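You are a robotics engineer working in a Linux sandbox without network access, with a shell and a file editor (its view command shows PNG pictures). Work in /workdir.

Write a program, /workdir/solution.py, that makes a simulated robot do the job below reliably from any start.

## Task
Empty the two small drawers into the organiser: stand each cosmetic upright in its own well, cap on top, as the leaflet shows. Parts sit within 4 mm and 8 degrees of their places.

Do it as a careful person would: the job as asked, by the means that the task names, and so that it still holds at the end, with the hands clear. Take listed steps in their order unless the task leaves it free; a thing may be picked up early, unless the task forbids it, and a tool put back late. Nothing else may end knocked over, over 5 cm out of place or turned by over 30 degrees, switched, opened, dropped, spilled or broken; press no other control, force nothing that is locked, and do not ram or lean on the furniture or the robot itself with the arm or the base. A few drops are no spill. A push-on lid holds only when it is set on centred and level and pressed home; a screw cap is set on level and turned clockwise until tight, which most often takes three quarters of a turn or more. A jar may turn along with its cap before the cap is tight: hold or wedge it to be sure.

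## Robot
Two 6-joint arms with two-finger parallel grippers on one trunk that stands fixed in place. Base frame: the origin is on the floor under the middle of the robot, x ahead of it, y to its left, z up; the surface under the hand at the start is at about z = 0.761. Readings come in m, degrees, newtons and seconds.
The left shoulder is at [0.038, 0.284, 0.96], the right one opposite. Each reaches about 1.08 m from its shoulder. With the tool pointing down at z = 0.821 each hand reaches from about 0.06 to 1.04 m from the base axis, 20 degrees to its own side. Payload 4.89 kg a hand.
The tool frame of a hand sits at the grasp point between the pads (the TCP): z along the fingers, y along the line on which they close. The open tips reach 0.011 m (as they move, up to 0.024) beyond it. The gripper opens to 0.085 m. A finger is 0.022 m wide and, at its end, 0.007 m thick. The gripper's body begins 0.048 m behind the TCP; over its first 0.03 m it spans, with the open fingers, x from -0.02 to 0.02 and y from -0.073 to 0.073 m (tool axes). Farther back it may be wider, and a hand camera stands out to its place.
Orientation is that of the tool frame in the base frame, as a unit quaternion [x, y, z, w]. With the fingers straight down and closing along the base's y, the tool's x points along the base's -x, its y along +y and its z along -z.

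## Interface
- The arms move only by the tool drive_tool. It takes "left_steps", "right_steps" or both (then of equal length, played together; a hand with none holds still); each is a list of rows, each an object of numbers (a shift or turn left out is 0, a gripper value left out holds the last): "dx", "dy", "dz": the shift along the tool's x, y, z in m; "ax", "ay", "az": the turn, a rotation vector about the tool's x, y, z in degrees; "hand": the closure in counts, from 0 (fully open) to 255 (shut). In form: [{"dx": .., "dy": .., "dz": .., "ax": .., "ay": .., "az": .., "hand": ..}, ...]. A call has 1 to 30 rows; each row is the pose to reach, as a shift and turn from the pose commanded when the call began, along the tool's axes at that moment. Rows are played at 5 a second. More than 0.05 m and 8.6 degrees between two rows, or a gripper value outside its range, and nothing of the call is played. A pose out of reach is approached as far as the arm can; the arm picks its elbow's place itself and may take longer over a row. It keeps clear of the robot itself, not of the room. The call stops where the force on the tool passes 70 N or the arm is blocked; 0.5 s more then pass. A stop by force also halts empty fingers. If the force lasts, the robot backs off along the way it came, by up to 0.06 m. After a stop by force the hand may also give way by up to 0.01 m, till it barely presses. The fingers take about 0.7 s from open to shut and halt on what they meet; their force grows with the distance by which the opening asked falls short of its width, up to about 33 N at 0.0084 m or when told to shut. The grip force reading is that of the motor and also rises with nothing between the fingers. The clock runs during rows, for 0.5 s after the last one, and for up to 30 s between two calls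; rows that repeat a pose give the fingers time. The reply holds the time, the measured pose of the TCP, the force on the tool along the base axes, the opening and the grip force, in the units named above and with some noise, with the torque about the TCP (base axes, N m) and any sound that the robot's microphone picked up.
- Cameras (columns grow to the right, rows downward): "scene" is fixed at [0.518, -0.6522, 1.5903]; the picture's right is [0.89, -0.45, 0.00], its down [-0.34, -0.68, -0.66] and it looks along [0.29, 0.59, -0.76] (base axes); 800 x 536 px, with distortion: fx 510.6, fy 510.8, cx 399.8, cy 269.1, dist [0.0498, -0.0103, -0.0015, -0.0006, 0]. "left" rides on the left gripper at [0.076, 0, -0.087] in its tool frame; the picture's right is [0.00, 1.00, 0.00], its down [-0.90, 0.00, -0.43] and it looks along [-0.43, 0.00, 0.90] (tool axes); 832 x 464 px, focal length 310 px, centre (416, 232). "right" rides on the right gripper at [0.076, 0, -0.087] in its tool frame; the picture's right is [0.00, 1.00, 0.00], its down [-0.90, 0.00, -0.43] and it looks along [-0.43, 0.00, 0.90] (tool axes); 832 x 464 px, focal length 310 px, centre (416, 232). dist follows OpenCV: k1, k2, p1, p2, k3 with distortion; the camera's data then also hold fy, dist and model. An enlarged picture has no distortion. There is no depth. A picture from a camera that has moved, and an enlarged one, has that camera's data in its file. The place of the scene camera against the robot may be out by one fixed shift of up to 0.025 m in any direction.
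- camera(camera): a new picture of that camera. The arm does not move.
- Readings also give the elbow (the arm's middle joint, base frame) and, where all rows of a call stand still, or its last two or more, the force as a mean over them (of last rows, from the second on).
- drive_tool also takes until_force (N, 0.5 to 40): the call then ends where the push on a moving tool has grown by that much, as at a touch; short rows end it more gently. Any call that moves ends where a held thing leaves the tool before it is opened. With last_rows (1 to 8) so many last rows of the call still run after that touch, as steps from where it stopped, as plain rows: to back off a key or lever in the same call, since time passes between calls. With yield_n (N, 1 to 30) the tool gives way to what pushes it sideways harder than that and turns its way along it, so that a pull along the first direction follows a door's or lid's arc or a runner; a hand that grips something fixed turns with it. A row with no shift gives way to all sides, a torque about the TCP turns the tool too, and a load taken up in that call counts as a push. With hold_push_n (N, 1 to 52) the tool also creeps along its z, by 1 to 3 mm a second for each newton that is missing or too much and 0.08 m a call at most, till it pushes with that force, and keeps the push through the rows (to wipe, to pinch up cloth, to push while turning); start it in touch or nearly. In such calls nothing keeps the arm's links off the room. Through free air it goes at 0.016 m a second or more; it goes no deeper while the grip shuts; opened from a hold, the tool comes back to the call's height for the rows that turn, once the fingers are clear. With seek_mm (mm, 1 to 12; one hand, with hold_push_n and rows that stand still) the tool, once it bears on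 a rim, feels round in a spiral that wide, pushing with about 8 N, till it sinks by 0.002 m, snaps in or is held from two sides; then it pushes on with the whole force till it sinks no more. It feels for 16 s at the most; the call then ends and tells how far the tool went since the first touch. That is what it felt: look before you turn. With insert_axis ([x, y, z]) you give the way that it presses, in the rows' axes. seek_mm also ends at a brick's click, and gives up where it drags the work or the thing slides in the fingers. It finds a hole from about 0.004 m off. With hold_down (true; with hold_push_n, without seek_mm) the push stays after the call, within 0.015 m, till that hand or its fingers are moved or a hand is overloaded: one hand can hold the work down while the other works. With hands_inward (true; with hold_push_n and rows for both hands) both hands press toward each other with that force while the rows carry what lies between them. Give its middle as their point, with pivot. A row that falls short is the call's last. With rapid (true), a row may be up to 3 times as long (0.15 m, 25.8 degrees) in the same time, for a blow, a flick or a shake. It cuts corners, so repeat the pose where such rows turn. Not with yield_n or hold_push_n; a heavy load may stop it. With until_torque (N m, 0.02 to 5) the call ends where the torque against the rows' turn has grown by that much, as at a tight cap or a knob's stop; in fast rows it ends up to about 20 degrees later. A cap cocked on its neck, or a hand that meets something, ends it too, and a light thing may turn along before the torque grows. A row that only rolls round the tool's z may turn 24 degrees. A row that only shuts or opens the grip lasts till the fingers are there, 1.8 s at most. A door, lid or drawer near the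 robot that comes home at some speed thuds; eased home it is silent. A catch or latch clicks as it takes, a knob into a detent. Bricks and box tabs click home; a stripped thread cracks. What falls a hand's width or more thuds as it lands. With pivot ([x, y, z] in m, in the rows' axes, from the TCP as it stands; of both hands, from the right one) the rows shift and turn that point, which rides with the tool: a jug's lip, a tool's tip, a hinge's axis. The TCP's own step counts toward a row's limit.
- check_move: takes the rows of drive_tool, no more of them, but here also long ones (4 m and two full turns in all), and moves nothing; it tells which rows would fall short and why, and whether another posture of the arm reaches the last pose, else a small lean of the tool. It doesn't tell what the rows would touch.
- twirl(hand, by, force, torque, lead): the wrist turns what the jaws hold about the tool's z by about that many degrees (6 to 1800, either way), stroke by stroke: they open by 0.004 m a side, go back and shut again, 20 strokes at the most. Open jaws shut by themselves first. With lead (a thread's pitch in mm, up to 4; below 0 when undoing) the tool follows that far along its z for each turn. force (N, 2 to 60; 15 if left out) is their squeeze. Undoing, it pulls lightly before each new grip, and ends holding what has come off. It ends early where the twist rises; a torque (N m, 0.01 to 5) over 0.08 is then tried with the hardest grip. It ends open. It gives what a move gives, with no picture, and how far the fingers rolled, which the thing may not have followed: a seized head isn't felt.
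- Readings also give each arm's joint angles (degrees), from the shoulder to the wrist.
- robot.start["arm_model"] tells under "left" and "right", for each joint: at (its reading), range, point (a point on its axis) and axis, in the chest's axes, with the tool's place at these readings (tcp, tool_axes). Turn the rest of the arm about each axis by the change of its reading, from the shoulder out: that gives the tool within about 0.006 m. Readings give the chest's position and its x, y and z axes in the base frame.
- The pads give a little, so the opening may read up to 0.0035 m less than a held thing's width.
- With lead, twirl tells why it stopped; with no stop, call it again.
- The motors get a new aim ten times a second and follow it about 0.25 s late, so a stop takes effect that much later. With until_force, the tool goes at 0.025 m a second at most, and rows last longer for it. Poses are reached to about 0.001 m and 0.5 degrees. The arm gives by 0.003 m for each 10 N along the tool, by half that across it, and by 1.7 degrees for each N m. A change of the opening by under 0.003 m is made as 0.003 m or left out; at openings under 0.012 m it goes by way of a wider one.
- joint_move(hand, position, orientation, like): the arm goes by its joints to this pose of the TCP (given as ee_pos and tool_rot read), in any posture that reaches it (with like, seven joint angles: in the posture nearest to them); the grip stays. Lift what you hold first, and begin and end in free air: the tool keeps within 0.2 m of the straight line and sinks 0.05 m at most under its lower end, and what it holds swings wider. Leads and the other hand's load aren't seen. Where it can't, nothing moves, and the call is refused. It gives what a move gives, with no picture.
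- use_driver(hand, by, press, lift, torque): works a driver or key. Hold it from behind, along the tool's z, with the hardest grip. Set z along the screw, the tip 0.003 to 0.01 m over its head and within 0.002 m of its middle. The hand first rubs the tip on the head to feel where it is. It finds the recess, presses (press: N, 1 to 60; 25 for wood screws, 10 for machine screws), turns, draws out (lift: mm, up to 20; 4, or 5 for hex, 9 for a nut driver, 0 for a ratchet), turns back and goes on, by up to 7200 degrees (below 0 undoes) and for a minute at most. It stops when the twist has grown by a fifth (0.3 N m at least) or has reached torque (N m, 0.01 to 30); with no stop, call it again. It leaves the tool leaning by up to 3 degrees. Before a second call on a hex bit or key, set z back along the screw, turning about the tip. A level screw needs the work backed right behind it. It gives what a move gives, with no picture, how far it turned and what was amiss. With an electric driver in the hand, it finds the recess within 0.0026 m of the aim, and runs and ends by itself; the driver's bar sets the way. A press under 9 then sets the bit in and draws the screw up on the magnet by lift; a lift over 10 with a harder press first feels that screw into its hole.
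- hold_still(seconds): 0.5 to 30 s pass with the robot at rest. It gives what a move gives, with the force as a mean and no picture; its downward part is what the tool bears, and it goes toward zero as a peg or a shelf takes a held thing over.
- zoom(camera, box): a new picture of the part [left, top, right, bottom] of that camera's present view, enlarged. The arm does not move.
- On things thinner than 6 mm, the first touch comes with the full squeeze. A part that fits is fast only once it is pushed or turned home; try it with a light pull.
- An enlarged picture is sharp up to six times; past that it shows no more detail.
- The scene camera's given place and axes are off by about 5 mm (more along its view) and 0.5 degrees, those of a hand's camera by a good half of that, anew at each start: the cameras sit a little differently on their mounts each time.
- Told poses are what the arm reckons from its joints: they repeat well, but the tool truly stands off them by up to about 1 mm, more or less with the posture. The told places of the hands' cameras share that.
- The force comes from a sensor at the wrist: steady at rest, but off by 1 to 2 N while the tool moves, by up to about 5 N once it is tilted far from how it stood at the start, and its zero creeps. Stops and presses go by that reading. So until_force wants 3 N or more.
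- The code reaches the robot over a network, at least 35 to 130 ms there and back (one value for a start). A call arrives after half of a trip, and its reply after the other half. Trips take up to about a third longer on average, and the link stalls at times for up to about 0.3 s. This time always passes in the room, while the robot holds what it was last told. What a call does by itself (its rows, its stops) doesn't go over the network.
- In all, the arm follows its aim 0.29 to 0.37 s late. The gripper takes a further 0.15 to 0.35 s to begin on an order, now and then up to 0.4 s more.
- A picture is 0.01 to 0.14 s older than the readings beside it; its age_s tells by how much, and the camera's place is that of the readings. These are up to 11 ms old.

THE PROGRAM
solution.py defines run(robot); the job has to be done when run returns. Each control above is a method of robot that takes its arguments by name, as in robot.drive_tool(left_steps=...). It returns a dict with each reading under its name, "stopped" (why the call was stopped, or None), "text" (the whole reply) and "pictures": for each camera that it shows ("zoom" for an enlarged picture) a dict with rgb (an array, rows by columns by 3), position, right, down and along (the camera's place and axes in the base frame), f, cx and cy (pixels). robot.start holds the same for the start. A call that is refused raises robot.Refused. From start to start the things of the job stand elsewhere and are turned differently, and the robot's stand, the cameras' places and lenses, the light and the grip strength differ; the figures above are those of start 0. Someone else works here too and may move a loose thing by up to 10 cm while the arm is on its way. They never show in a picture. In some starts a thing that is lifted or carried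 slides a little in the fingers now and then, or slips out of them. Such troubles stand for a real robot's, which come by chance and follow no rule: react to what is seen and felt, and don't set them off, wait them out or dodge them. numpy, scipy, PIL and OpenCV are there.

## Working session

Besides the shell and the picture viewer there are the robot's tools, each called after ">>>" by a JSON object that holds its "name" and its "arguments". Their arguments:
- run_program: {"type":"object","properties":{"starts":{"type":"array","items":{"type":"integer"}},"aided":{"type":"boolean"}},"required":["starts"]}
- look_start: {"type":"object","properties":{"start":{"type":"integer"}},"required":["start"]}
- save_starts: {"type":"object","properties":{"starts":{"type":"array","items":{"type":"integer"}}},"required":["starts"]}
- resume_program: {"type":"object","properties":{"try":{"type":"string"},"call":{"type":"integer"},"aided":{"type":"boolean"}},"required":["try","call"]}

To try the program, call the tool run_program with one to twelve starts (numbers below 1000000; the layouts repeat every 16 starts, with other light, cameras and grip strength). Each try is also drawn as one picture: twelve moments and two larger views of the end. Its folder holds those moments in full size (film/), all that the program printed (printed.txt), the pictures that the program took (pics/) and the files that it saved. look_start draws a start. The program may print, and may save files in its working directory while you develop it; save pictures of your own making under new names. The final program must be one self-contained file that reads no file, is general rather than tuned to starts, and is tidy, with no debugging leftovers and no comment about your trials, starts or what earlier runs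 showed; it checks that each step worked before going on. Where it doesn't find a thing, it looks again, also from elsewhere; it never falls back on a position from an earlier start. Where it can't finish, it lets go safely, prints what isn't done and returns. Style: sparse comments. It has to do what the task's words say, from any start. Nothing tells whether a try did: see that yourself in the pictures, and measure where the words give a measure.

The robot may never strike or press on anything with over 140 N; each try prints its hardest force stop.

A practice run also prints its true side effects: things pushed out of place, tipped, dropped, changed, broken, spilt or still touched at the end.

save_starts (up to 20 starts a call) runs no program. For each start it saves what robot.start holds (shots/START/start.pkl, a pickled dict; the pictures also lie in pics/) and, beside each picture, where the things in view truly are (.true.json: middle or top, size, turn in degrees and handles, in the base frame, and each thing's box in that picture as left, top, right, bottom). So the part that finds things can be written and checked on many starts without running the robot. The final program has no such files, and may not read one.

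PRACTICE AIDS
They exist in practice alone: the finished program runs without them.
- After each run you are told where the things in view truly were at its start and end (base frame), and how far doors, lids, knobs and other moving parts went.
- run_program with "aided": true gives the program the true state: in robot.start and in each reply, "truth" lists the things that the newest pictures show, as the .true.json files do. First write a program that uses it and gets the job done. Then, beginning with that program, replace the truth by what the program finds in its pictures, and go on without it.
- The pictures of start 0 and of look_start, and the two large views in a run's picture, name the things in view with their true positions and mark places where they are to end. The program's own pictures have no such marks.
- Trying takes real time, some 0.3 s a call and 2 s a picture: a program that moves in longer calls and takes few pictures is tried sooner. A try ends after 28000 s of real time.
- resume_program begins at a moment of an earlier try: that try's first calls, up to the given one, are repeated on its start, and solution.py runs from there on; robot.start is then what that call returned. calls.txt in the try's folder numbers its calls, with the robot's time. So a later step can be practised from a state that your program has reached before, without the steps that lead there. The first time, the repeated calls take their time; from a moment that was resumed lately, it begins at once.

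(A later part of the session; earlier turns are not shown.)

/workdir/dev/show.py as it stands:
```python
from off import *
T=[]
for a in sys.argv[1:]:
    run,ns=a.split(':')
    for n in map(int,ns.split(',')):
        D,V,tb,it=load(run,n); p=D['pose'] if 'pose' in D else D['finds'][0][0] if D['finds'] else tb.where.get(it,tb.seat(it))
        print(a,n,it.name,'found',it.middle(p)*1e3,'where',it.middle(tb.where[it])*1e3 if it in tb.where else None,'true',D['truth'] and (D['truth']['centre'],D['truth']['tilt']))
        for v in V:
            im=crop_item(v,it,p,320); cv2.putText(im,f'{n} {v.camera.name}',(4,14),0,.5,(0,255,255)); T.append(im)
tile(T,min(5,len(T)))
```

>>> {"name": "run_program", "arguments": {"starts": [1,7,4,2], "aided": true}}

```text
start 1: the program ran to its end; ended at 2250 s after 1658 calls; force stops 0; side effects: none; picture: runs/010_start1/film.png
truly, at the start (base frame, m): cosmetics organiser middle [0.916, -0.074, 0.789], turned -85.0 degrees; banana lip balm middle [0.806, -0.356, 0.775], turned -81.0 degrees; blueberry lip balm middle [0.751, 0.257, 0.775], turned -88.0 degrees; melon lip balm middle [0.761, 0.111, 0.775], turned -80.0 degrees; brick lipstick middle [0.802, -0.285, 0.775], turned -91.0 degrees; lilac nail varnish middle [0.95, -0.42, 0.805], turned -115.0 degrees; mint nail varnish middle [0.848, 0.206, 0.805], turned -69.0 degrees; apricot nail varnish middle [0.816, -0.432, 0.805], turned -65.0 degrees; musk oil roller middle [0.759, 0.182, 0.776], turned -84.0 degrees; lime roll-on middle [0.945, -0.345, 0.811], turned -115.0 degrees; lotus cologne middle [0.923, -0.272, 0.775], turned -83.0 degrees; vetiver cologne middle [0.888, 0.121, 0.775], turned -87.0 degrees; night cream jar middle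 [0.885, 0.271, 0.788], turned -40.0 degrees; small drawer middle [0.81, 0.189, 0.784], turned -85.0 degrees; checked cloth middle [0.936, 0.469, 0.758], its own corners [[0.844, 0.348, 0.758], [1.049, 0.369, 0.758], [1.024, 0.581, 0.76], [0.817, 0.557, 0.757]], 98% lying open
truly, at the end (base frame, m): cosmetics organiser middle [0.917, -0.074, 0.789], turned -85.0 degrees; banana lip balm middle [0.856, 0.002, 0.804], turned -81.0 degrees; blueberry lip balm middle [0.86, -0.053, 0.804], turned -107.0 degrees; melon lip balm middle [0.865, -0.106, 0.804], turned -81.0 degrees; brick lipstick middle [0.87, -0.161, 0.799], turned -73.0 degrees; lilac nail varnish middle [0.91, 0.006, 0.82], turned -96.0 degrees; mint nail varnish middle [0.915, -0.047, 0.82], turned -84.0 degrees; apricot nail varnish middle [0.92, -0.102, 0.82], turned -46.0 degrees; musk oil roller middle [0.924, -0.155, 0.814], turned -75.0 degrees; lime roll-on middle [0.963, 0.012, 0.841], turned -108.0 degrees; lotus cologne middle [0.969, -0.043, 0.845], turned -85.0 degrees; vetiver cologne middle [0.974, -0.097, 0.845], turned -85.0 degrees; night cream jar middle [0.978, -0.151, 0.818], turned -18.0 degrees; small drawer middle [0.86, -0.353, 0.784], turned -85.0 degrees; small drawer middle [0.81, 0.189, 0.784], turned -85.0 degrees; face wash tube cap middle [0.957, -0.527, 0.787], turned 93.0 degrees
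truly, parts that move: upper vanity chest drawer slides from 0 (shut) to 150 (open) mm: 0 at the start, 0 to 0 on the way, 0 at the end; lower vanity chest drawer slides from 0 (shut) to 150 (open) mm: 0 at the start, 0 to 0 on the way, 0 at the end; table lamp switch slides from 0 (shut) to 2 (open) mm: -0 at the start, -0 to -0 on the way, -0 at the end

start 7: the program ran to its end; ended at 2925 s after 2159 calls; force stops 0; side effects: none; picture: runs/010_start7/film.png
truly, at the start (base frame, m): cosmetics organiser middle [0.9, -0.078, 0.803], turned -94.0 degrees; banana lip balm middle [0.744, -0.337, 0.789], turned -90.0 degrees; blueberry lip balm middle [0.792, 0.276, 0.789], turned -97.0 degrees; melon lip balm middle [0.777, 0.13, 0.789], turned -89.0 degrees; brick lipstick middle [0.753, -0.266, 0.789], turned -100.0 degrees; lilac nail varnish middle [0.876, -0.424, 0.819], turned -124.0 degrees; mint nail varnish middle [0.952, 0.23, 0.819], turned -69.0 degrees; apricot nail varnish middle [0.742, -0.414, 0.819], turned -74.0 degrees; musk oil roller middle [0.788, 0.201, 0.79], turned -93.0 degrees; lime roll-on middle [0.884, -0.35, 0.825], turned -124.0 degrees; lotus cologne middle [0.874, -0.274, 0.789], turned -92.0 degrees; vetiver cologne middle [0.905, 0.119, 0.789], turned -96.0 degrees; night cream jar middle [0.892, 0.275, 0.802], turned -125.0 degrees; small drawer middle [0.798, -0.343, 0.798], turned -94.0 degrees; small drawer middle [0.839, 0.199, 0.798], turned -94.0 degrees; grey work board middle [0.823, -0.072, 0.772], turned -94.0 degrees
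truly, at the end (base frame, m): cosmetics organiser middle [0.9, -0.078, 0.803], turned -94.0 degrees; banana lip balm middle [0.852, 0.007, 0.818], turned -75.0 degrees; blueberry lip balm middle [0.848, -0.047, 0.818], turned -97.0 degrees; melon lip balm middle [0.844, -0.1, 0.818], turned -91.0 degrees; brick lipstick middle [0.841, -0.155, 0.813], turned -83.0 degrees; lilac nail varnish middle [0.906, 0.003, 0.834], turned -117.0 degrees; mint nail varnish middle [0.903, -0.052, 0.834], turned -90.0 degrees; apricot nail varnish middle [0.899, -0.106, 0.834], turned -51.0 degrees; musk oil roller middle [0.745, -0.069, 0.808], turned -85.0 degrees; lime roll-on middle [0.96, -0.001, 0.855], turned -42.0 degrees; lotus cologne middle [0.956, -0.054, 0.859], turned -94.0 degrees; vetiver cologne middle [0.953, -0.11, 0.859], turned -94.0 degrees; night cream jar middle [0.949, -0.163, 0.832], turned 169.0 degrees; small drawer middle [0.839, 0.199, 0.798], turned -94.0 degrees; small drawer middle [0.798, -0.343, 0.798], turned -94.0 degrees; face wash tube cap middle [0.865, -0.531, 0.801], turned 84.0 degrees
truly, parts that move: upper vanity chest drawer slides from 0 (shut) to 150 (open) mm: 0 at the start, 0 to 0 on the way, 0 at the end; lower vanity chest drawer slides from 0 (shut) to 150 (open) mm: 0 at the start, 0 to 0 on the way, 0 at the end

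start 4: the program ran to its end; ended at 2892 s after 1917 calls; force stops 0; side effects: none; picture: runs/010_start4/film.png
truly, at the start (base frame, m): cosmetics organiser middle [0.88, -0.067, 0.788], turned -89.0 degrees; banana lip balm middle [0.75, -0.34, 0.774], turned -85.0 degrees; blueberry lip balm middle [0.738, 0.275, 0.774], turned -92.0 degrees; melon lip balm middle [0.737, 0.129, 0.774], turned -84.0 degrees; brick lipstick middle [0.752, -0.269, 0.774], turned -95.0 degrees; lilac nail varnish middle [0.89, -0.414, 0.804], turned -119.0 degrees; mint nail varnish middle [0.891, 0.243, 0.804], turned -11.0 degrees; apricot nail varnish middle [0.755, -0.417, 0.804], turned -69.0 degrees; musk oil roller middle [0.74, 0.2, 0.775], turned -88.0 degrees; lime roll-on middle [0.89, -0.339, 0.81], turned -119.0 degrees; lotus cologne middle [0.873, -0.264, 0.774], turned -87.0 degrees; vetiver cologne middle [0.865, 0.13, 0.774], turned -91.0 degrees; night cream jar middle [0.966, 0.278, 0.78], turned 26.0 degrees; small drawer middle [0.791, 0.203, 0.783], turned -89.0 degrees; small drawer middle [0.804, -0.341, 0.783], turned -89.0 degrees; checked cloth middle [0.953, 0.462, 0.757], its own corners [[0.852, 0.348, 0.757], [1.058, 0.353, 0.757], [1.05, 0.567, 0.759], [0.841, 0.559, 0.756]], 98% lying open
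truly, at the end (base frame, m): cosmetics organiser middle [0.887, -0.069, 0.788], turned -84.0 degrees; banana lip balm middle [0.824, 0.006, 0.803], turned -80.0 degrees; blueberry lip balm middle [0.83, -0.049, 0.803], turned -97.0 degrees; melon lip balm middle [0.688, 0.01, 0.798], turned -48.0 degrees; brick lipstick middle [0.842, -0.155, 0.798], turned -80.0 degrees; lilac nail varnish middle [0.878, 0.012, 0.819], turned -100.0 degrees; mint nail varnish middle [0.689, -0.032, 0.799], turned -22.0 degrees; apricot nail varnish middle [0.739, -0.07, 0.799], turned 15.0 degrees; musk oil roller middle [0.715, -0.068, 0.793], turned -68.0 degrees; lime roll-on middle [0.932, 0.017, 0.84], turned -54.0 degrees; lotus cologne middle [0.937, -0.036, 0.844], turned -84.0 degrees; vetiver cologne middle [0.717, -0.15, 0.769], turned -91.0 degrees; night cream jar middle [0.949, -0.143, 0.817], turned 5.0 degrees; small drawer middle [0.791, 0.203, 0.783], turned -89.0 degrees; small drawer middle [0.804, -0.341, 0.783], turned -89.0 degrees; face wash tube cap middle [0.896, -0.532, 0.786], turned 89.0 degrees
truly, parts that move: upper vanity chest drawer slides from 0 (shut) to 150 (open) mm: 0 at the start, 0 to 0 on the way, 0 at the end

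start 2: the program ran to its end; ended at 3191 s after 2354 calls; force stops 0; side effects: none; picture: runs/010_start2/film.png
truly, at the start (base frame, m): cosmetics organiser middle [0.901, -0.146, 0.795], turned -90.0 degrees; banana lip balm middle [0.763, -0.415, 0.781], turned -86.0 degrees; blueberry lip balm middle [0.77, 0.201, 0.781], turned -93.0 degrees; melon lip balm middle [0.764, 0.054, 0.781], turned -85.0 degrees; brick lipstick middle [0.766, -0.343, 0.781], turned -96.0 degrees; lilac nail varnish middle [0.9, -0.493, 0.811], turned -120.0 degrees; mint nail varnish middle [1.058, 0.019, 0.772], turned -59.0 degrees; apricot nail varnish middle [0.765, -0.492, 0.811], turned -70.0 degrees; musk oil roller middle [0.77, 0.125, 0.783], turned -89.0 degrees; lime roll-on middle [0.903, -0.418, 0.818], turned -120.0 degrees; lotus cologne middle [0.887, -0.343, 0.781], turned -88.0 degrees; vetiver cologne middle [0.893, 0.051, 0.781], turned -92.0 degrees; night cream jar middle [0.921, 0.17, 0.795], turned -7.0 degrees; small drawer middle [0.821, 0.127, 0.79], turned -90.0 degrees; small drawer middle [0.817, -0.417, 0.79], turned -90.0 degrees; checked cloth middle [0.975, 0.393, 0.765], its own corners [[0.871, 0.281, 0.765], [1.077, 0.282, 0.765], [1.073, 0.496, 0.767], [0.865, 0.492, 0.764]], 98% lying open
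truly, at the end (base frame, m): cosmetics organiser middle [0.915, -0.147, 0.795], turned -56.0 degrees; banana lip balm middle [0.825, -0.111, 0.81], turned -48.0 degrees; blueberry lip balm middle [0.855, -0.156, 0.81], turned -14.0 degrees; melon lip balm middle [0.76, -0.145, 0.805], turned -162.0 degrees; brick lipstick middle [0.915, -0.245, 0.805], turned -52.0 degrees; lilac nail varnish middle [0.869, -0.081, 0.826], turned -78.0 degrees; mint nail varnish middle [0.736, -0.065, 0.806], turned -74.0 degrees; apricot nail varnish middle [0.93, -0.17, 0.826], turned -7.0 degrees; musk oil roller middle [0.727, -0.106, 0.778], turned 90.0 degrees; lime roll-on middle [0.914, -0.049, 0.848], turned -9.0 degrees; lotus cologne middle [0.736, -0.225, 0.817], turned -91.0 degrees; vetiver cologne middle [0.975, -0.14, 0.852], turned -55.0 degrees; night cream jar middle [1.005, -0.184, 0.825], turned -1.0 degrees; small drawer middle [0.821, 0.127, 0.79], turned -90.0 degrees; small drawer middle [0.817, -0.418, 0.79], turned -90.0 degrees; face wash tube cap middle [0.896, -0.6, 0.793], turned 88.0 degrees
truly, parts that move: upper vanity chest drawer slides from 0 (shut) to 150 (open) mm: 0 at the start, 0 to 0 on the way, 0 at the end; lower vanity chest drawer slides from 0 (shut) to 150 (open) mm: 0 at the start, 0 to 0 on the way, 0 at the end; table lamp switch slides from 0 (shut) to 2 (open) mm: -0 at the start, -0 to -0 on the way, -0 at the end
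```

```bash
cd /workdir; grep END runs/010_*/printed.txt; sed -n 16,75p runs/010_start1/printed.txt | cut -c1-190; for s in 1 7 4 2; do echo == $s; grep -v '^\[' runs/010_start$s/printed.txt | sed 's/ *$//' | sort | uniq -c; done
```

```text
runs/010_start1/printed.txt:[2242.9] END real 3075 cpu 541
runs/010_start2/printed.txt:[3190.4] END real 4375 cpu 666
runs/010_start4/printed.txt:[2890.4] END real 3903 cpu 627
runs/010_start7/printed.txt:[2915.8] END real 3927 cpu 709
[  54.9] lotus cologne r c0.41 b105 h38 e4 w32 sp12 sl52,59 S
[  81.9]   locate 2 lotus cologne ['scene', 'left', 'right'] [0.62, 0.62, 0.56, 0.54, 0.53] err [-1.71  0.18 -0.23] lean 90.0/90
[  81.9]   reach True
[  91.2]   took 31.9 F [ 0.2  0.4 -1.2]
[  94.5]   measure 3 ['scene', 'left', 'right'] m 0.57 change [-0.32 -0.67  0.25] [-0.62  0.75 -0.54] err [-0.95  0.86 -0.71] lean 90.9/90 w 31.9
[  98.8]   lower short -0.1 xy [-0.63  0.19] F [-0.3  0.1  0.8]
[ 102.8]   let go 43.9
[ 102.8] lotus cologne r c0.75 b55 h38 e0 w32 sp12 sl37,41 W
[ 105.5]   locate 4 lotus cologne ['scene', 'left', 'right'] [0.61, 0.61, 0.52, 0.51, 0.51] err [-0.67  0.37 -0.23] lean 90.0/90
[ 105.5]   reach True
[ 114.8]   took 31.9 F [ 0.1  0.4 -2.6]
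[ 119.6]   measure 5 ['scene', 'left', 'right'] m 0.61 change [-1.35  0.66  0.97] [ 0.43  0.35 -0.29] err [-0.94  1.18  0.13] lean 0.9/0 w 31.9
[ 126.0]   lower short 0.1 xy [ 0.4  -0.25] F [-0.8  0.3  0.8]
[ 130.2]   let go 39.1
[ 130.2]   locate 6 lotus cologne ['scene', 'left', 'right'] [0.49, 0.35, 0.34, 0.32, 0.31] err [-1.31  0.17  1.27] lean 0.0/0
[ 130.2] lime roll-on r c0.81 b45 h78 e8 w44 sp12 sl55,39 W
[ 135.4]   locate 7 lime roll-on ['scene', 'left', 'right'] [0.72] err [-0.05  1.02  0.27] lean 0.0/0
[ 135.4]   reach True
[ 144.2]   took 43.7 F [-0.6  0.4 -0.5]
[ 148.8]   measure 8 ['scene', 'left', 'right'] m 0.69 change [-0.67 -0.4  -0.27] [-0.44  0.25 -0.  ] err [-1.56  1.11  0.43] lean 0.3/0 w 43.7
[ 155.4]   lower short -0.0 xy [0.25 0.25] F [-0.3  0.6  0.3]
[ 159.2]   let go 51.2
[ 159.2]   locate 9 lime roll-on ['scene', 'left', 'right'] [0.64, 0.51, 0.45] err [-1.57  0.97  1.27] lean 0.0/0
[ 159.2] night cream jar l c1.36 b55 h38 e5 w44 sp12 sl27,14 W
[ 167.1]   locate 10 night cream jar ['left', 'right'] [0.59] err [-2.11  1.46  0.27] lean 0.0/0
[ 167.1]   reach True
[ 175.7]   took 43.2 F [-1.7 -0.9 -2.7]
[ 180.6]     reg left [ 0.47 -1.07 -0.85] 0.97 of 59
[ 180.6]   measure 11 ['left'] m 0.76 change [ 0.56  0.22 -0.61] [-0.53 -1.11  0.  ] err [-1.62  0.86  0.84] lean 1.1/0 w 43.2
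[ 186.2]   lower short 0.7 xy [-0.22 -0.27] F [-2.3 -0.2 -2. ]
[ 189.9]   let go 50.4
[ 189.9]   locate 12 night cream jar ['scene', 'left', 'right'] [0.6, 0.39, 0.38, 0.33, 0.26] err [-0.77  0.16  1.27] lean 0.0/0
[ 189.9] vetiver cologne l c0.34 b105 h42 e4 w32 sp12 sl50,53 S
[ 196.4]   locate 13 vetiver cologne ['left', 'right'] [0.62, 0.62, 0.49, 0.48, 0.43] err [ 0.29  0.71 -0.23] lean 90.0/90
[ 196.4]   reach True
[ 205.6]   took 31.9 F [ 0.  -0.4 -0.8]
[ 209.0]   measure 14 ['scene', 'left', 'right'] m 0.68 change [-0.87  0.09 -0.03] [ 0.23 -0.23 -0.38] err [-0.23  0.64  0.59] lean 90.0/90 w 31.9
[ 213.4]   lower short 0.3 xy [ 0.   -0.63] F [-0.3  0.6 -0.1]
[ 217.4]   let go 43.9
[ 217.4] vetiver cologne r c1.28 b55 h46 e0 w32 sp12 sl35,44 W
[ 225.2]   locate 15 vetiver cologne ['scene', 'left', 'right'] [0.67, 0.67, 0.53, 0.51, 0.43] err [-0.83  1.28 -0.23] lean 90.0/90
[ 225.2]   reach True
[ 235.0]   took 31.9 F [ 0.2  0.  -2.8]
[ 239.8]     reg right [-0.09  0.17 -1.47] 0.97 of 62
[ 239.8]   measure 16 ['scene', 'left', 'right'] m 0.59 change [-1.2   0.63  0.08] [0.2  0.85 0.18] err [-1.47  1.24 -0.12] lean 0.9/1 w 31.9
[ 246.5]   lower short -0.2 xy [0.07 0.37] F [-0.8 -0.2  0.5]
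[ 250.5]   let go 39.1
[ 250.5]   locate 17 vetiver cologne ['scene', 'left', 'right'] [0.39, 0.38, 0.34, 0.33, 0.29] err [-0.42  1.27  1.27] lean 0.0/0
[ 250.5] SEARCH vetiver cologne
[ 258.3]   locate 18 vetiver cologne ['scene', 'left', 'right'] [0.55, 0.35, 0.34, 0.32, 0.3] err [-1.56  0.32  1.27] lean 0.0/0
[ 258.3]   vetiver cologne err [-1.56  0.32  1.27] lean 0.0/0
[ 258.3] mint nail varnish l c0.55 b25 h42 e1 w15 sp12 sl62,35 W
[ 265.3]   locate 19 mint nail varnish ['left', 'right'] [0.67, 0.41] err [-0.57 -0.89 -0.23] lean 0.0/0
[ 265.3]   reach True
[ 274.1]   took 15.1 F [-0.9 -0.3 -1. ]
[ 276.8]   measure 20 ['left', 'right'] m 0.59 change [-0.78  0.66  0.65] [0.62 0.45 0.  ] err [-1.35  0.69  0.72] lean 0.8/1 w 15.1
[ 283.4]   lower short -0.1 xy [0.27 0.6 ] F [-1.  -0.6  0. ]
[ 287.2]   let go 22.1
[ 287.2]   locate 21 mint nail varnish ['left', 'right'] [0.51, 0.31] err [-1.28 -0.35  0.77] lean 0.0/0
[ 287.2] lilac nail varnish r c0.55 b25 h42 e1 w15 sp12 sl53,41 W
== 1
      1 
      1 Not done: the banana lip balm is not in its well.
      1 Not done: the blueberry lip balm is not in its well.
      1 Not done: the brick lipstick is not in its well.
      1 Not done: the melon lip balm is not in its well.
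      1 Not done: the musk oil roller is not in its well.
      1 Not done: the vetiver cologne is not in its well.
      3 banana lip balm: it was not found
      3 blueberry lip balm: it was not found
      1 brick lipstick: it was not found
      2 brick lipstick: there is no room to take hold of it
      2 melon lip balm: it was not found
      2 musk oil roller: it has slid too far in the fingers
     10 musk oil roller: there is no room to take hold of it
== 7
      1 
      1 Not done: the banana lip balm is not in its well.
      1 Not done: the blueberry lip balm is not in its well.
      1 Not done: the brick lipstick is not in its well.
      1 Not done: the melon lip balm is not in its well.
      1 Not done: the musk oil roller is not in its well.
      1 Not done: the vetiver cologne is not in its well.
      3 banana lip balm: it was not found
      3 blueberry lip balm: it was not found
      4 brick lipstick: the fingers did not close on it squarely
      4 brick lipstick: there is no room to take hold of it
      2 melon lip balm: it was not found
      1 musk oil roller: the left arm stopped: stopped in row 4 (left hand): the arm was blocked (forearm on something outside); the commanded pose is now the measured one
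      2 vetiver cologne: there is no room to take hold of it
== 4
      1 
      1 Not done: the apricot nail varnish is not in its well.
      1 Not done: the banana lip balm is not in its well.
      1 Not done: the blueberry lip balm is not in its well.
      1 Not done: the brick lipstick is not in its well.
      1 Not done: the lotus cologne is not in its well.
      1 Not done: the melon lip balm is not in its well.
      1 Not done: the mint nail varnish is not in its well.
      1 Not done: the musk oil roller is not in its well.
      1 Not done: the night cream jar is not in its well.
      1 Not done: the vetiver cologne is not in its well.
      4 apricot nail varnish: the organiser is no longer where it was
      3 banana lip balm: it was not found
      3 blueberry lip balm: it was not found
      5 brick lipstick: the organiser is no longer where it was
      4 brick lipstick: there is no room to take hold of it
      4 lotus cologne: the fingers met something on the way down
      2 melon lip balm: it was not found
      4 melon lip balm: there is no room to take hold of it
      4 mint nail varnish: the organiser is no longer where it was
      1 musk oil roller: it has slid too far in the fingers
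      4 musk oil roller: there is no room to take hold of it
      4 night cream jar: the fingers met something on the way down
      4 vetiver cologne: the organiser is no longer where it was
== 2
      1 
      1 Not done: the apricot nail varnish is not in its well.
      1 Not done: the banana lip balm is not in its well.
      1 Not done: the blueberry lip balm is not in its well.
      1 Not done: the brick lipstick is not in its well.
      1 Not done: the lilac nail varnish is not in its well.
      1 Not done: the lime roll-on is not in its well.
      1 Not done: the lotus cologne is not in its well.
      1 Not done: the melon lip balm is not in its well.
      1 Not done: the mint nail varnish is not in its well.
      1 Not done: the musk oil roller is not in its well.
      1 Not done: the night cream jar is not in its well.
      1 Not done: the vetiver cologne is not in its well.
      1 apricot nail varnish: it was not found
      3 banana lip balm: it was not found
      2 blueberry lip balm: it was not found
      7 brick lipstick: the organiser is no longer where it was
      4 brick lipstick: there is no room to take hold of it
      1 lilac nail varnish: it was not found
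      4 lotus cologne: the organiser is no longer where it was
      1 melon lip balm: it was not found
      4 melon lip balm: the organiser is no longer where it was
      4 melon lip balm: there is no room to take hold of it
      4 mint nail varnish: the organiser is no longer where it was
      6 musk oil roller: there is no room to take hold of it
      2 night cream jar: there is no room to take hold of it
      5 vetiver cologne: there is no room to take hold of it
```

```bash
cd /workdir && cat > lg.sh <<'E'
#!/bin/bash
# lg.sh run pattern nlines [before]
grep -m1 -B${4:-0} -A$3 -- "$2" /workdir/runs/$1/printed.txt | cut -c1-185
E
chmod +x lg.sh; ./lg.sh 010_start1 "] musk oil roller [lr]" 34; echo; ./lg.sh 010_start7 "] musk oil roller [lr]" 22
```

```text
[ 320.8] musk oil roller l c1.28 b65 h58 e4 w18 sp12 sl33,27 W
[ 329.8]   locate 25 musk oil roller ['left', 'right'] [0.69, 0.69, 0.69, 0.55, 0.42] err [-0.92  1.17 -0.23] lean 90.0/90
[ 329.8]   reach True
[ 336.8]   closed 21.6 for 17.8
[ 338.8]   took 21.6 F [ 1.7  0.5 -1. ]
[ 343.1]     reg left [ 0.6  -0.9  -0.79] 0.87 of 76
[ 343.1]   measure 26 ['left', 'right'] m 0.46 change [ 8.7   0.98 16.6 ] [ 1.25 -0.79  0.05] err [ 7.48 -0.6  15.82] lean 1.1/1 w 21.6
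[ 345.6]     reg left [ 0.64 -1.1  -0.74] 0.91 of 91
[ 345.6]   measure 27 ['scene', 'left', 'right'] m 0.54 change [-8.95 -1.04 15.36] [-1.14  5.46 -0.24] err [ 1.87  0.3  31.18] lean 5.2/2 w 21.6
[ 351.8]   measure 28 ['scene', 'left', 'right'] m 0.52 change [-4.92 -0.    0.18] [-0.91 23.25 -0.1 ] err [14.22 24.07 -6.85] lean 113.4/85 w 21.6
[ 354.7]   measure 29 ['scene', 'left', 'right'] m 0.53 change [-19.7    0.95  12.19] [ 0.26 50.98  0.28] err [13.88 25.68 -1.03] lean 140.8/61 w 21.6
[ 359.7]   measure 30 ['left', 'right'] m 0.52 change [21.23  0.12  6.04] [  0.09 -13.31  -0.02] err [12.63 22.22  7.29] lean 76.7/15 w 22.1
[ 363.2]    STOP drive_tool {'until_force': 6} stopped in row 3 (left hand): the force on the tool changed by as much
[ 363.2]   lower short 22.8 xy [2.01 0.16] F [ 0.1 -0.2  2. ]
[ 364.4]    STOP drive_tool {'until_force': 6} stopped in row 3 (left hand): the force on the tool changed by as much
[ 368.4]   let go 28.3
musk oil roller: it has slid too far in the fingers
[ 368.4] SEARCH musk oil roller
[ 371.7]   locate 31 musk oil roller ['scene', 'left', 'right'] [0.56, 0.54, 0.51, 0.47, 0.47] err [-0.09 -0.43 -0.23] lean 90.0/90
[ 371.7]   musk oil roller err [-0.09 -0.43 -0.23] lean 90.0/90
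[ 371.7] musk oil roller l c1.34 b65 h58 e4 w18 sp12 sl45,27 W
[ 379.4]   locate 32 musk oil roller ['scene', 'left', 'right'] [0.54, 0.53, 0.53, 0.46, 0.44] err [-0.13 -0.96 -0.23] lean 90.0/90
[ 379.4]   reach True
[ 387.1]   closed 21.6 for 17.8
[ 389.5]   took 21.6 F [ 0.1 -0.1 -1.9]
[ 395.0]     reg left [ 0.78 -1.09 -0.72] 0.91 of 75
[ 395.0]   measure 33 ['left', 'right'] m 0.47 change [35.59  0.95 49.75] [  0.67 -53.92   0.33] err [ 9.45 -1.58 34.97] lean 53.9/0 w 21.6
[ 398.7]   measure 34 ['left', 'right'] m 0.53 change [-23.99  -0.79  21.67] [-1.41 -3.5   0.03] err [ 7.67 -2.85 35.34] lean 3.7/54 w 21.6
[ 402.0]    STOP drive_tool {'until_force': 6} stopped in row 10 (left hand): the force on the tool changed by as muc
[ 402.0]   lower short 26.3 xy [-8.54  4.39] F [ 0.1 -0.4 -0.2]
[ 403.4]    STOP drive_tool {'until_force': 6} stopped in row 4 (left hand): the force on the tool changed by as much
[ 407.2]   let go 28.3
musk oil roller: it has slid too far in the fingers
[ 407.2] SEARCH musk oil roller
[ 409.3]   locate 35 musk oil roller ['scene', 'left', 'right'] [0.7, 0.71, 0.6, 0.5, 0.49] err [-0.91 -0.3  -0.23] lean 90.0/90

[ 431.0] musk oil roller l c1.21 b65 h38 e4 w22 sp12 sl27,28 W
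[ 440.1]   locate 42 musk oil roller ['left', 'right'] [0.72, 0.72, 0.58, 0.54, 0.44] err [-0.14  0.94 -0.66] lean 90.0/90
[ 440.1]   reach True
[ 449.7]   took 21.6 F [-0.2 -0.1 -1.9]
[ 454.1]   measure 43 ['scene', 'left', 'right'] m 0.47 change [-28.44   0.43  22.95] [ 0.17 36.02 -0.04] err [-8.86  1.36 16.38] lean 36.0/0 w 21.6
[ 458.1]   measure 44 ['scene', 'left', 'right'] m 0.54 change [-25.54  -0.03   0.49] [-0.98 43.22  0.23] err [-16.54   2.36  10.86] lean 79.1/0 w 21.6
[ 461.6]    STOP drive_tool {} stopped in row 4 (left hand): the arm was blocked (forearm on somethin
[ 461.6]   TROUBLE in bring the left arm stopped: stopped in row 4 (left hand): the arm was blocked (forearm on something outside); the commanded pose is now the measured one
[ 463.3]    STOP drive_tool {'until_force': 6} stopped in row 5 (left hand): the force on the tool changed by as much
[ 467.2]   let go 29.5
musk oil roller: the left arm stopped: stopped in row 4 (left hand): the arm was blocked (forearm on something outside); the commanded pose is now the measured one
[ 467.2] SEARCH musk oil roller
[ 470.6]   locate 45 musk oil roller ['scene', 'left', 'right'] [0.54, 0.42, 0.37, 0.36, 0.36] err [0.41 0.26 8.52] lean 175.0/0
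[ 470.6]   musk oil roller err [0.41 0.26 8.52] lean 175.0/0
[ 470.6] musk oil roller r c0.60 b135 h30 e1 w22 sp12 sl37,52 S
[ 485.4]   locate 46 musk oil roller ['left', 'right'] [0.59, 0.5, 0.5, 0.4, 0.38] err [-1.28  0.89 -0.66] lean 0.0/0
[ 485.4]   reach False
[ 485.4] musk oil roller r c0.61 b15 h30 e5 w22 sp12 sl65,51 W
[ 491.1]   locate 47 musk oil roller ['left', 'right'] [0.52, 0.39, 0.38, 0.37, 0.3] err [ 0.54 -0.5  12.  ] lean 176.6/0
[ 491.1]   reach False
[ 491.1] musk oil roller l c0.60 b135 h30 e1 w22 sp12 sl30,55 S
[ 504.2]   locate 48 musk oil roller ['left', 'right'] [0.56, 0.51, 0.45, 0.44, 0.24] err [-0.13 -3.18 -0.66] lean 0.0/0
[ 504.2]   reach False
```

```bash
cd /workdir && ./lg.sh 010_start4 "the fingers met something" 5 12; echo;  grep -n "STOP\|SOUND" runs/010_start2/printed.txt | head -20 | cut -c1-150; ./lg.sh 010_start2 "organiser is no longer" 1 14
```

```text
melon lip balm: it was not found
[1605.4]   locate 160 lotus cologne ['scene', 'left', 'right'] [0.51, 0.49, 0.47, 0.46, 0.45] err [-0.41  0.61  0.94] lean 0.0/0
[1605.4]   locate 161 lime roll-on ['scene', 'left', 'right'] [0.66, 0.49, 0.43] err [0.38 0.25 0.94] lean 0.0/0
[1605.4]   locate 162 night cream jar ['scene', 'left', 'right'] [0.71, 0.49, 0.41, 0.4] err [0.51 0.14 0.05] lean 0.6/0
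[1605.4]   locate 163 vetiver cologne ['scene', 'left', 'right'] [0.47, 0.47, 0.46, 0.39, 0.38] err [0.06 0.84 0.94] lean 0.0/0
[1605.4]   locate 164 mint nail varnish ['scene', 'left', 'right'] [0.49, 0.33, 0.33, 0.32, 0.3] err [-0.18  0.7   0.44] lean 0.0/0
[1605.4]   locate 165 lilac nail varnish ['scene', 'left', 'right'] [0.5, 0.37, 0.29] err [0.16 0.68 0.44] lean 0.0/0
[1605.4]   locate 166 apricot nail varnish ['scene', 'left', 'right'] [0.52, 0.32, 0.32, 0.32, 0.3] err [-0.14  1.02  0.44] lean 0.0/0
[1605.4] lotus cologne r c1.92 b55 h58 e0 w18 sp12 sl13,15 W
[1620.5]   locate 167 lotus cologne ['left', 'right'] [0.54, 0.5, 0.47, 0.46, 0.45] err [ 0.11 -0.37  0.94] lean 0.0/0
[1620.5]   reach True
[1625.4]    STOP drive_tool {'until_force': 6} stopped in row 16 (right hand): the force on the tool changed by as mu
[1625.4]   TROUBLE in take the fingers met something on the way down
[1627.8]   let go 30.1
lotus cologne: the fingers met something on the way down
[1627.8] SEARCH lotus cologne
[1637.5]   locate 168 lotus cologne ['scene', 'left', 'right'] [0.54, 0.38, 0.36, 0.36, 0.33] err [-0.39  0.7   0.94] lean 0.0/0
[1637.5]   lotus cologne err [-0.39  0.7   0.94] lean 0.0/0

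380:[1257.2]    STOP drive_tool {'until_force': 6} stopped in row 7 (right hand): the force on the tool changed by as muc
382:[1258.4]    STOP drive_tool {'until_force': 6} stopped in row 3 (right hand): the force on the tool changed by as muc
401:[1302.0]    STOP drive_tool {'until_force': 6} stopped in row 3 (right hand): the force on the tool changed by as muc
426:[1361.9]    STOP drive_tool {'until_force': 6} stopped in row 3 (right hand): the force on the tool changed by as muc
454:[1425.2]    STOP drive_tool {'until_force': 6} stopped in row 8 (right hand): the force on the tool changed by as muc
456:[1426.4]    STOP drive_tool {'until_force': 6} stopped in row 3 (right hand): the force on the tool changed by as muc
515:[1582.5]    STOP drive_tool {'until_force': 6} stopped in row 3 (right hand): the force on the tool changed by as muc
530:[1622.5]    STOP drive_tool {'until_force': 6} stopped in row 3 (right hand): the force on the tool changed by as muc
545:[1662.8]    STOP drive_tool {'until_force': 6} stopped in row 2 (right hand): the force on the tool changed by as muc
560:[1702.3]    STOP drive_tool {'until_force': 6} stopped in row 2 (right hand): the force on the tool changed by as muc
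722:[2114.2]    STOP drive_tool {'until_force': 6} stopped in row 3 (right hand): the force on the tool changed by as muc
736:[2152.3]    STOP drive_tool {'until_force': 6} stopped in row 3 (right hand): the force on the tool changed by as muc
750:[2190.6]    STOP drive_tool {'until_force': 6} stopped in row 3 (right hand): the force on the tool changed by as muc
764:[2229.1]    STOP drive_tool {'until_force': 6} stopped in row 3 (right hand): the force on the tool changed by as muc
853:[2485.0]    STOP drive_tool {'until_force': 6} stopped in row 14 (right hand): the force on the tool changed by as mu
956:[2827.5]    STOP drive_tool {'until_force': 6} stopped in row 3 (right hand): the force on the tool changed by as muc
987:[2906.0]    STOP drive_tool {'until_force': 6} stopped in row 8 (right hand): the force on the tool changed by as muc
989:[2907.2]    STOP drive_tool {'until_force': 6} stopped in row 3 (right hand): the force on the tool changed by as muc
1028:[3003.8]    STOP drive_tool {'until_force': 6} stopped in row 10 (right hand): the force on the tool changed by as mu
1030:[3005.0]    STOP drive_tool {'until_force': 6} stopped in row 3 (right hand): the force on the tool changed by as muc
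[1204.1] brick lipstick l c0.32 b105 h38 e4 w18 sp12 sl58,49 S
[1208.9]   locate 135 brick lipstick ['left', 'right'] [0.53, 0.47, 0.36, 0.29, 0.29] err [-73.22 281.2  -23.28] lean 90.0/0
[1208.9]   reach True
[1218.2]   took 18.4 F [ 1.   0.5 -0.8]
[1220.6]   measure 136 ['scene', 'left', 'right'] m 0.51 change [-0.54  0.55 -0.35] [ 0.5  -0.34 -0.  ] err [-111.48   81.32    7.29] lean 89.4/0 w 18.4
[1225.2]   lower short 0.6 xy [-0.19  0.37] F [1.2 0.4 1.1]
[1229.2]   let go 30.0
[1229.2] brick lipstick r c0.86 b55 h38 e1 w18 sp12 sl42,55 W
[1236.9]   locate 137 brick lipstick ['scene', 'left', 'right'] [0.52, 0.49, 0.48, 0.43, 0.38] err [-111.08   82.48  -28.26] lean 90.0/0
[1236.9]   reach True
[1246.7]   took 18.0 F [ 0.5  2.6 -0.5]
[1251.1]     reg scene [ 0.65 -1.73  0.29] 0.24 of 123
[1251.1]     reg left [ 0.84 -0.59  1.84] 0.25 of 103
[1251.1]     reg right [ 3.65 -1.75 -0.17] 0.35 of 144
[1251.1]   TROUBLE in measure the organiser is no longer where it was
[1253.8]   measure 138 ['scene', 'left', 'right'] m 0.57 change [-2.28  0.38  0.39] [-0.7   2.91 -0.03] err [-117.76   88.79   29.38] lean 2.7/0 w 18.4
```

```bash
cd /workdir && sed -i "s/p=D\['pose'\] if 'pose' in D else/p=D['tool']@D['held'] if 'pose' in D and 'E' in os.environ else D['pose'] if 'pose' in D else/; 1a import os" dev/show.py && grep -m1 -A8 "] musk oil roller [lr]" runs/010_start[24]/printed.txt | grep "measure\|musk oil roller [lr]\|closed" | cut -c1-200;  E=1 python3 dev/show.py 010_start1:26,33 010_start7:43 010_start4:26,27,28 010_start2:29,30 | cut -c1-100
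```

```text
runs/010_start2/printed.txt:[ 462.9] musk oil roller l c1.89 b65 h58 e4 w18 sp12 sl15,20 W
runs/010_start2/printed.txt-[ 480.1]   closed 22.0 for 17.8
runs/010_start2/printed.txt-[ 486.5]   measure 43 ['left', 'right'] m 0.48 change [-0.03 -0.96  0.75] [-1.08 -0.03 -0.  ] err [-0.88 -0.14 -0.38] lean 1.2/2 w 21.6
runs/010_start4/printed.txt:[ 322.1] musk oil roller l c1.16 b65 h38 e4 w22 sp12 sl46,28 W
runs/010_start4/printed.txt-[ 346.2]   measure 25 ['scene', 'left', 'right'] m 0.50 change [-22.16  -0.85  22.2 ] [ 0.3  29.26 -0.09] err [-5.84 -1.35 17.01] lean 29.3/0 w 21.8
runs/010_start4/printed.txt-[ 350.1]   measure 26 ['scene', 'left', 'right'] m 0.49 change [6.17 1.14 4.26] [-1.49 -5.01 -0.03] err [-1.6   0.84 19.32] lean 24.3/0 w 21.8
010_start1:26,33 26 musk oil roller found [ 922.18 -154.53  860.29] where [ 922.18 -154.53  860.29] 
010_start1:26,33 33 musk oil roller found [ 922.5  -153.86  859.8 ] where [ 922.5  -153.86  859.8 ] 
010_start7:43 43 musk oil roller found [ 894.13 -159.76  874.75] where [ 894.13 -159.76  874.75] tru
010_start4:26,27,28 26 musk oil roller found [715.56 -70.25 828.31] where [715.56 -70.25 828.31] tru
010_start4:26,27,28 27 musk oil roller found [715.39 -67.   797.3 ] where None true ([0.715, -0.069,
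010_start4:26,27,28 28 musk oil roller found [716.16 -70.63 792.44] where [715.39 -67.   797.3 ] tru
010_start2:29,30 29 vetiver cologne found [ 954.57 -174.49  853.02] where None true ([0.956, -0.174,
010_start2:29,30 30 vetiver cologne found [1025.4   -99.15  811.02] where None true ([0.956, -0.174,
```

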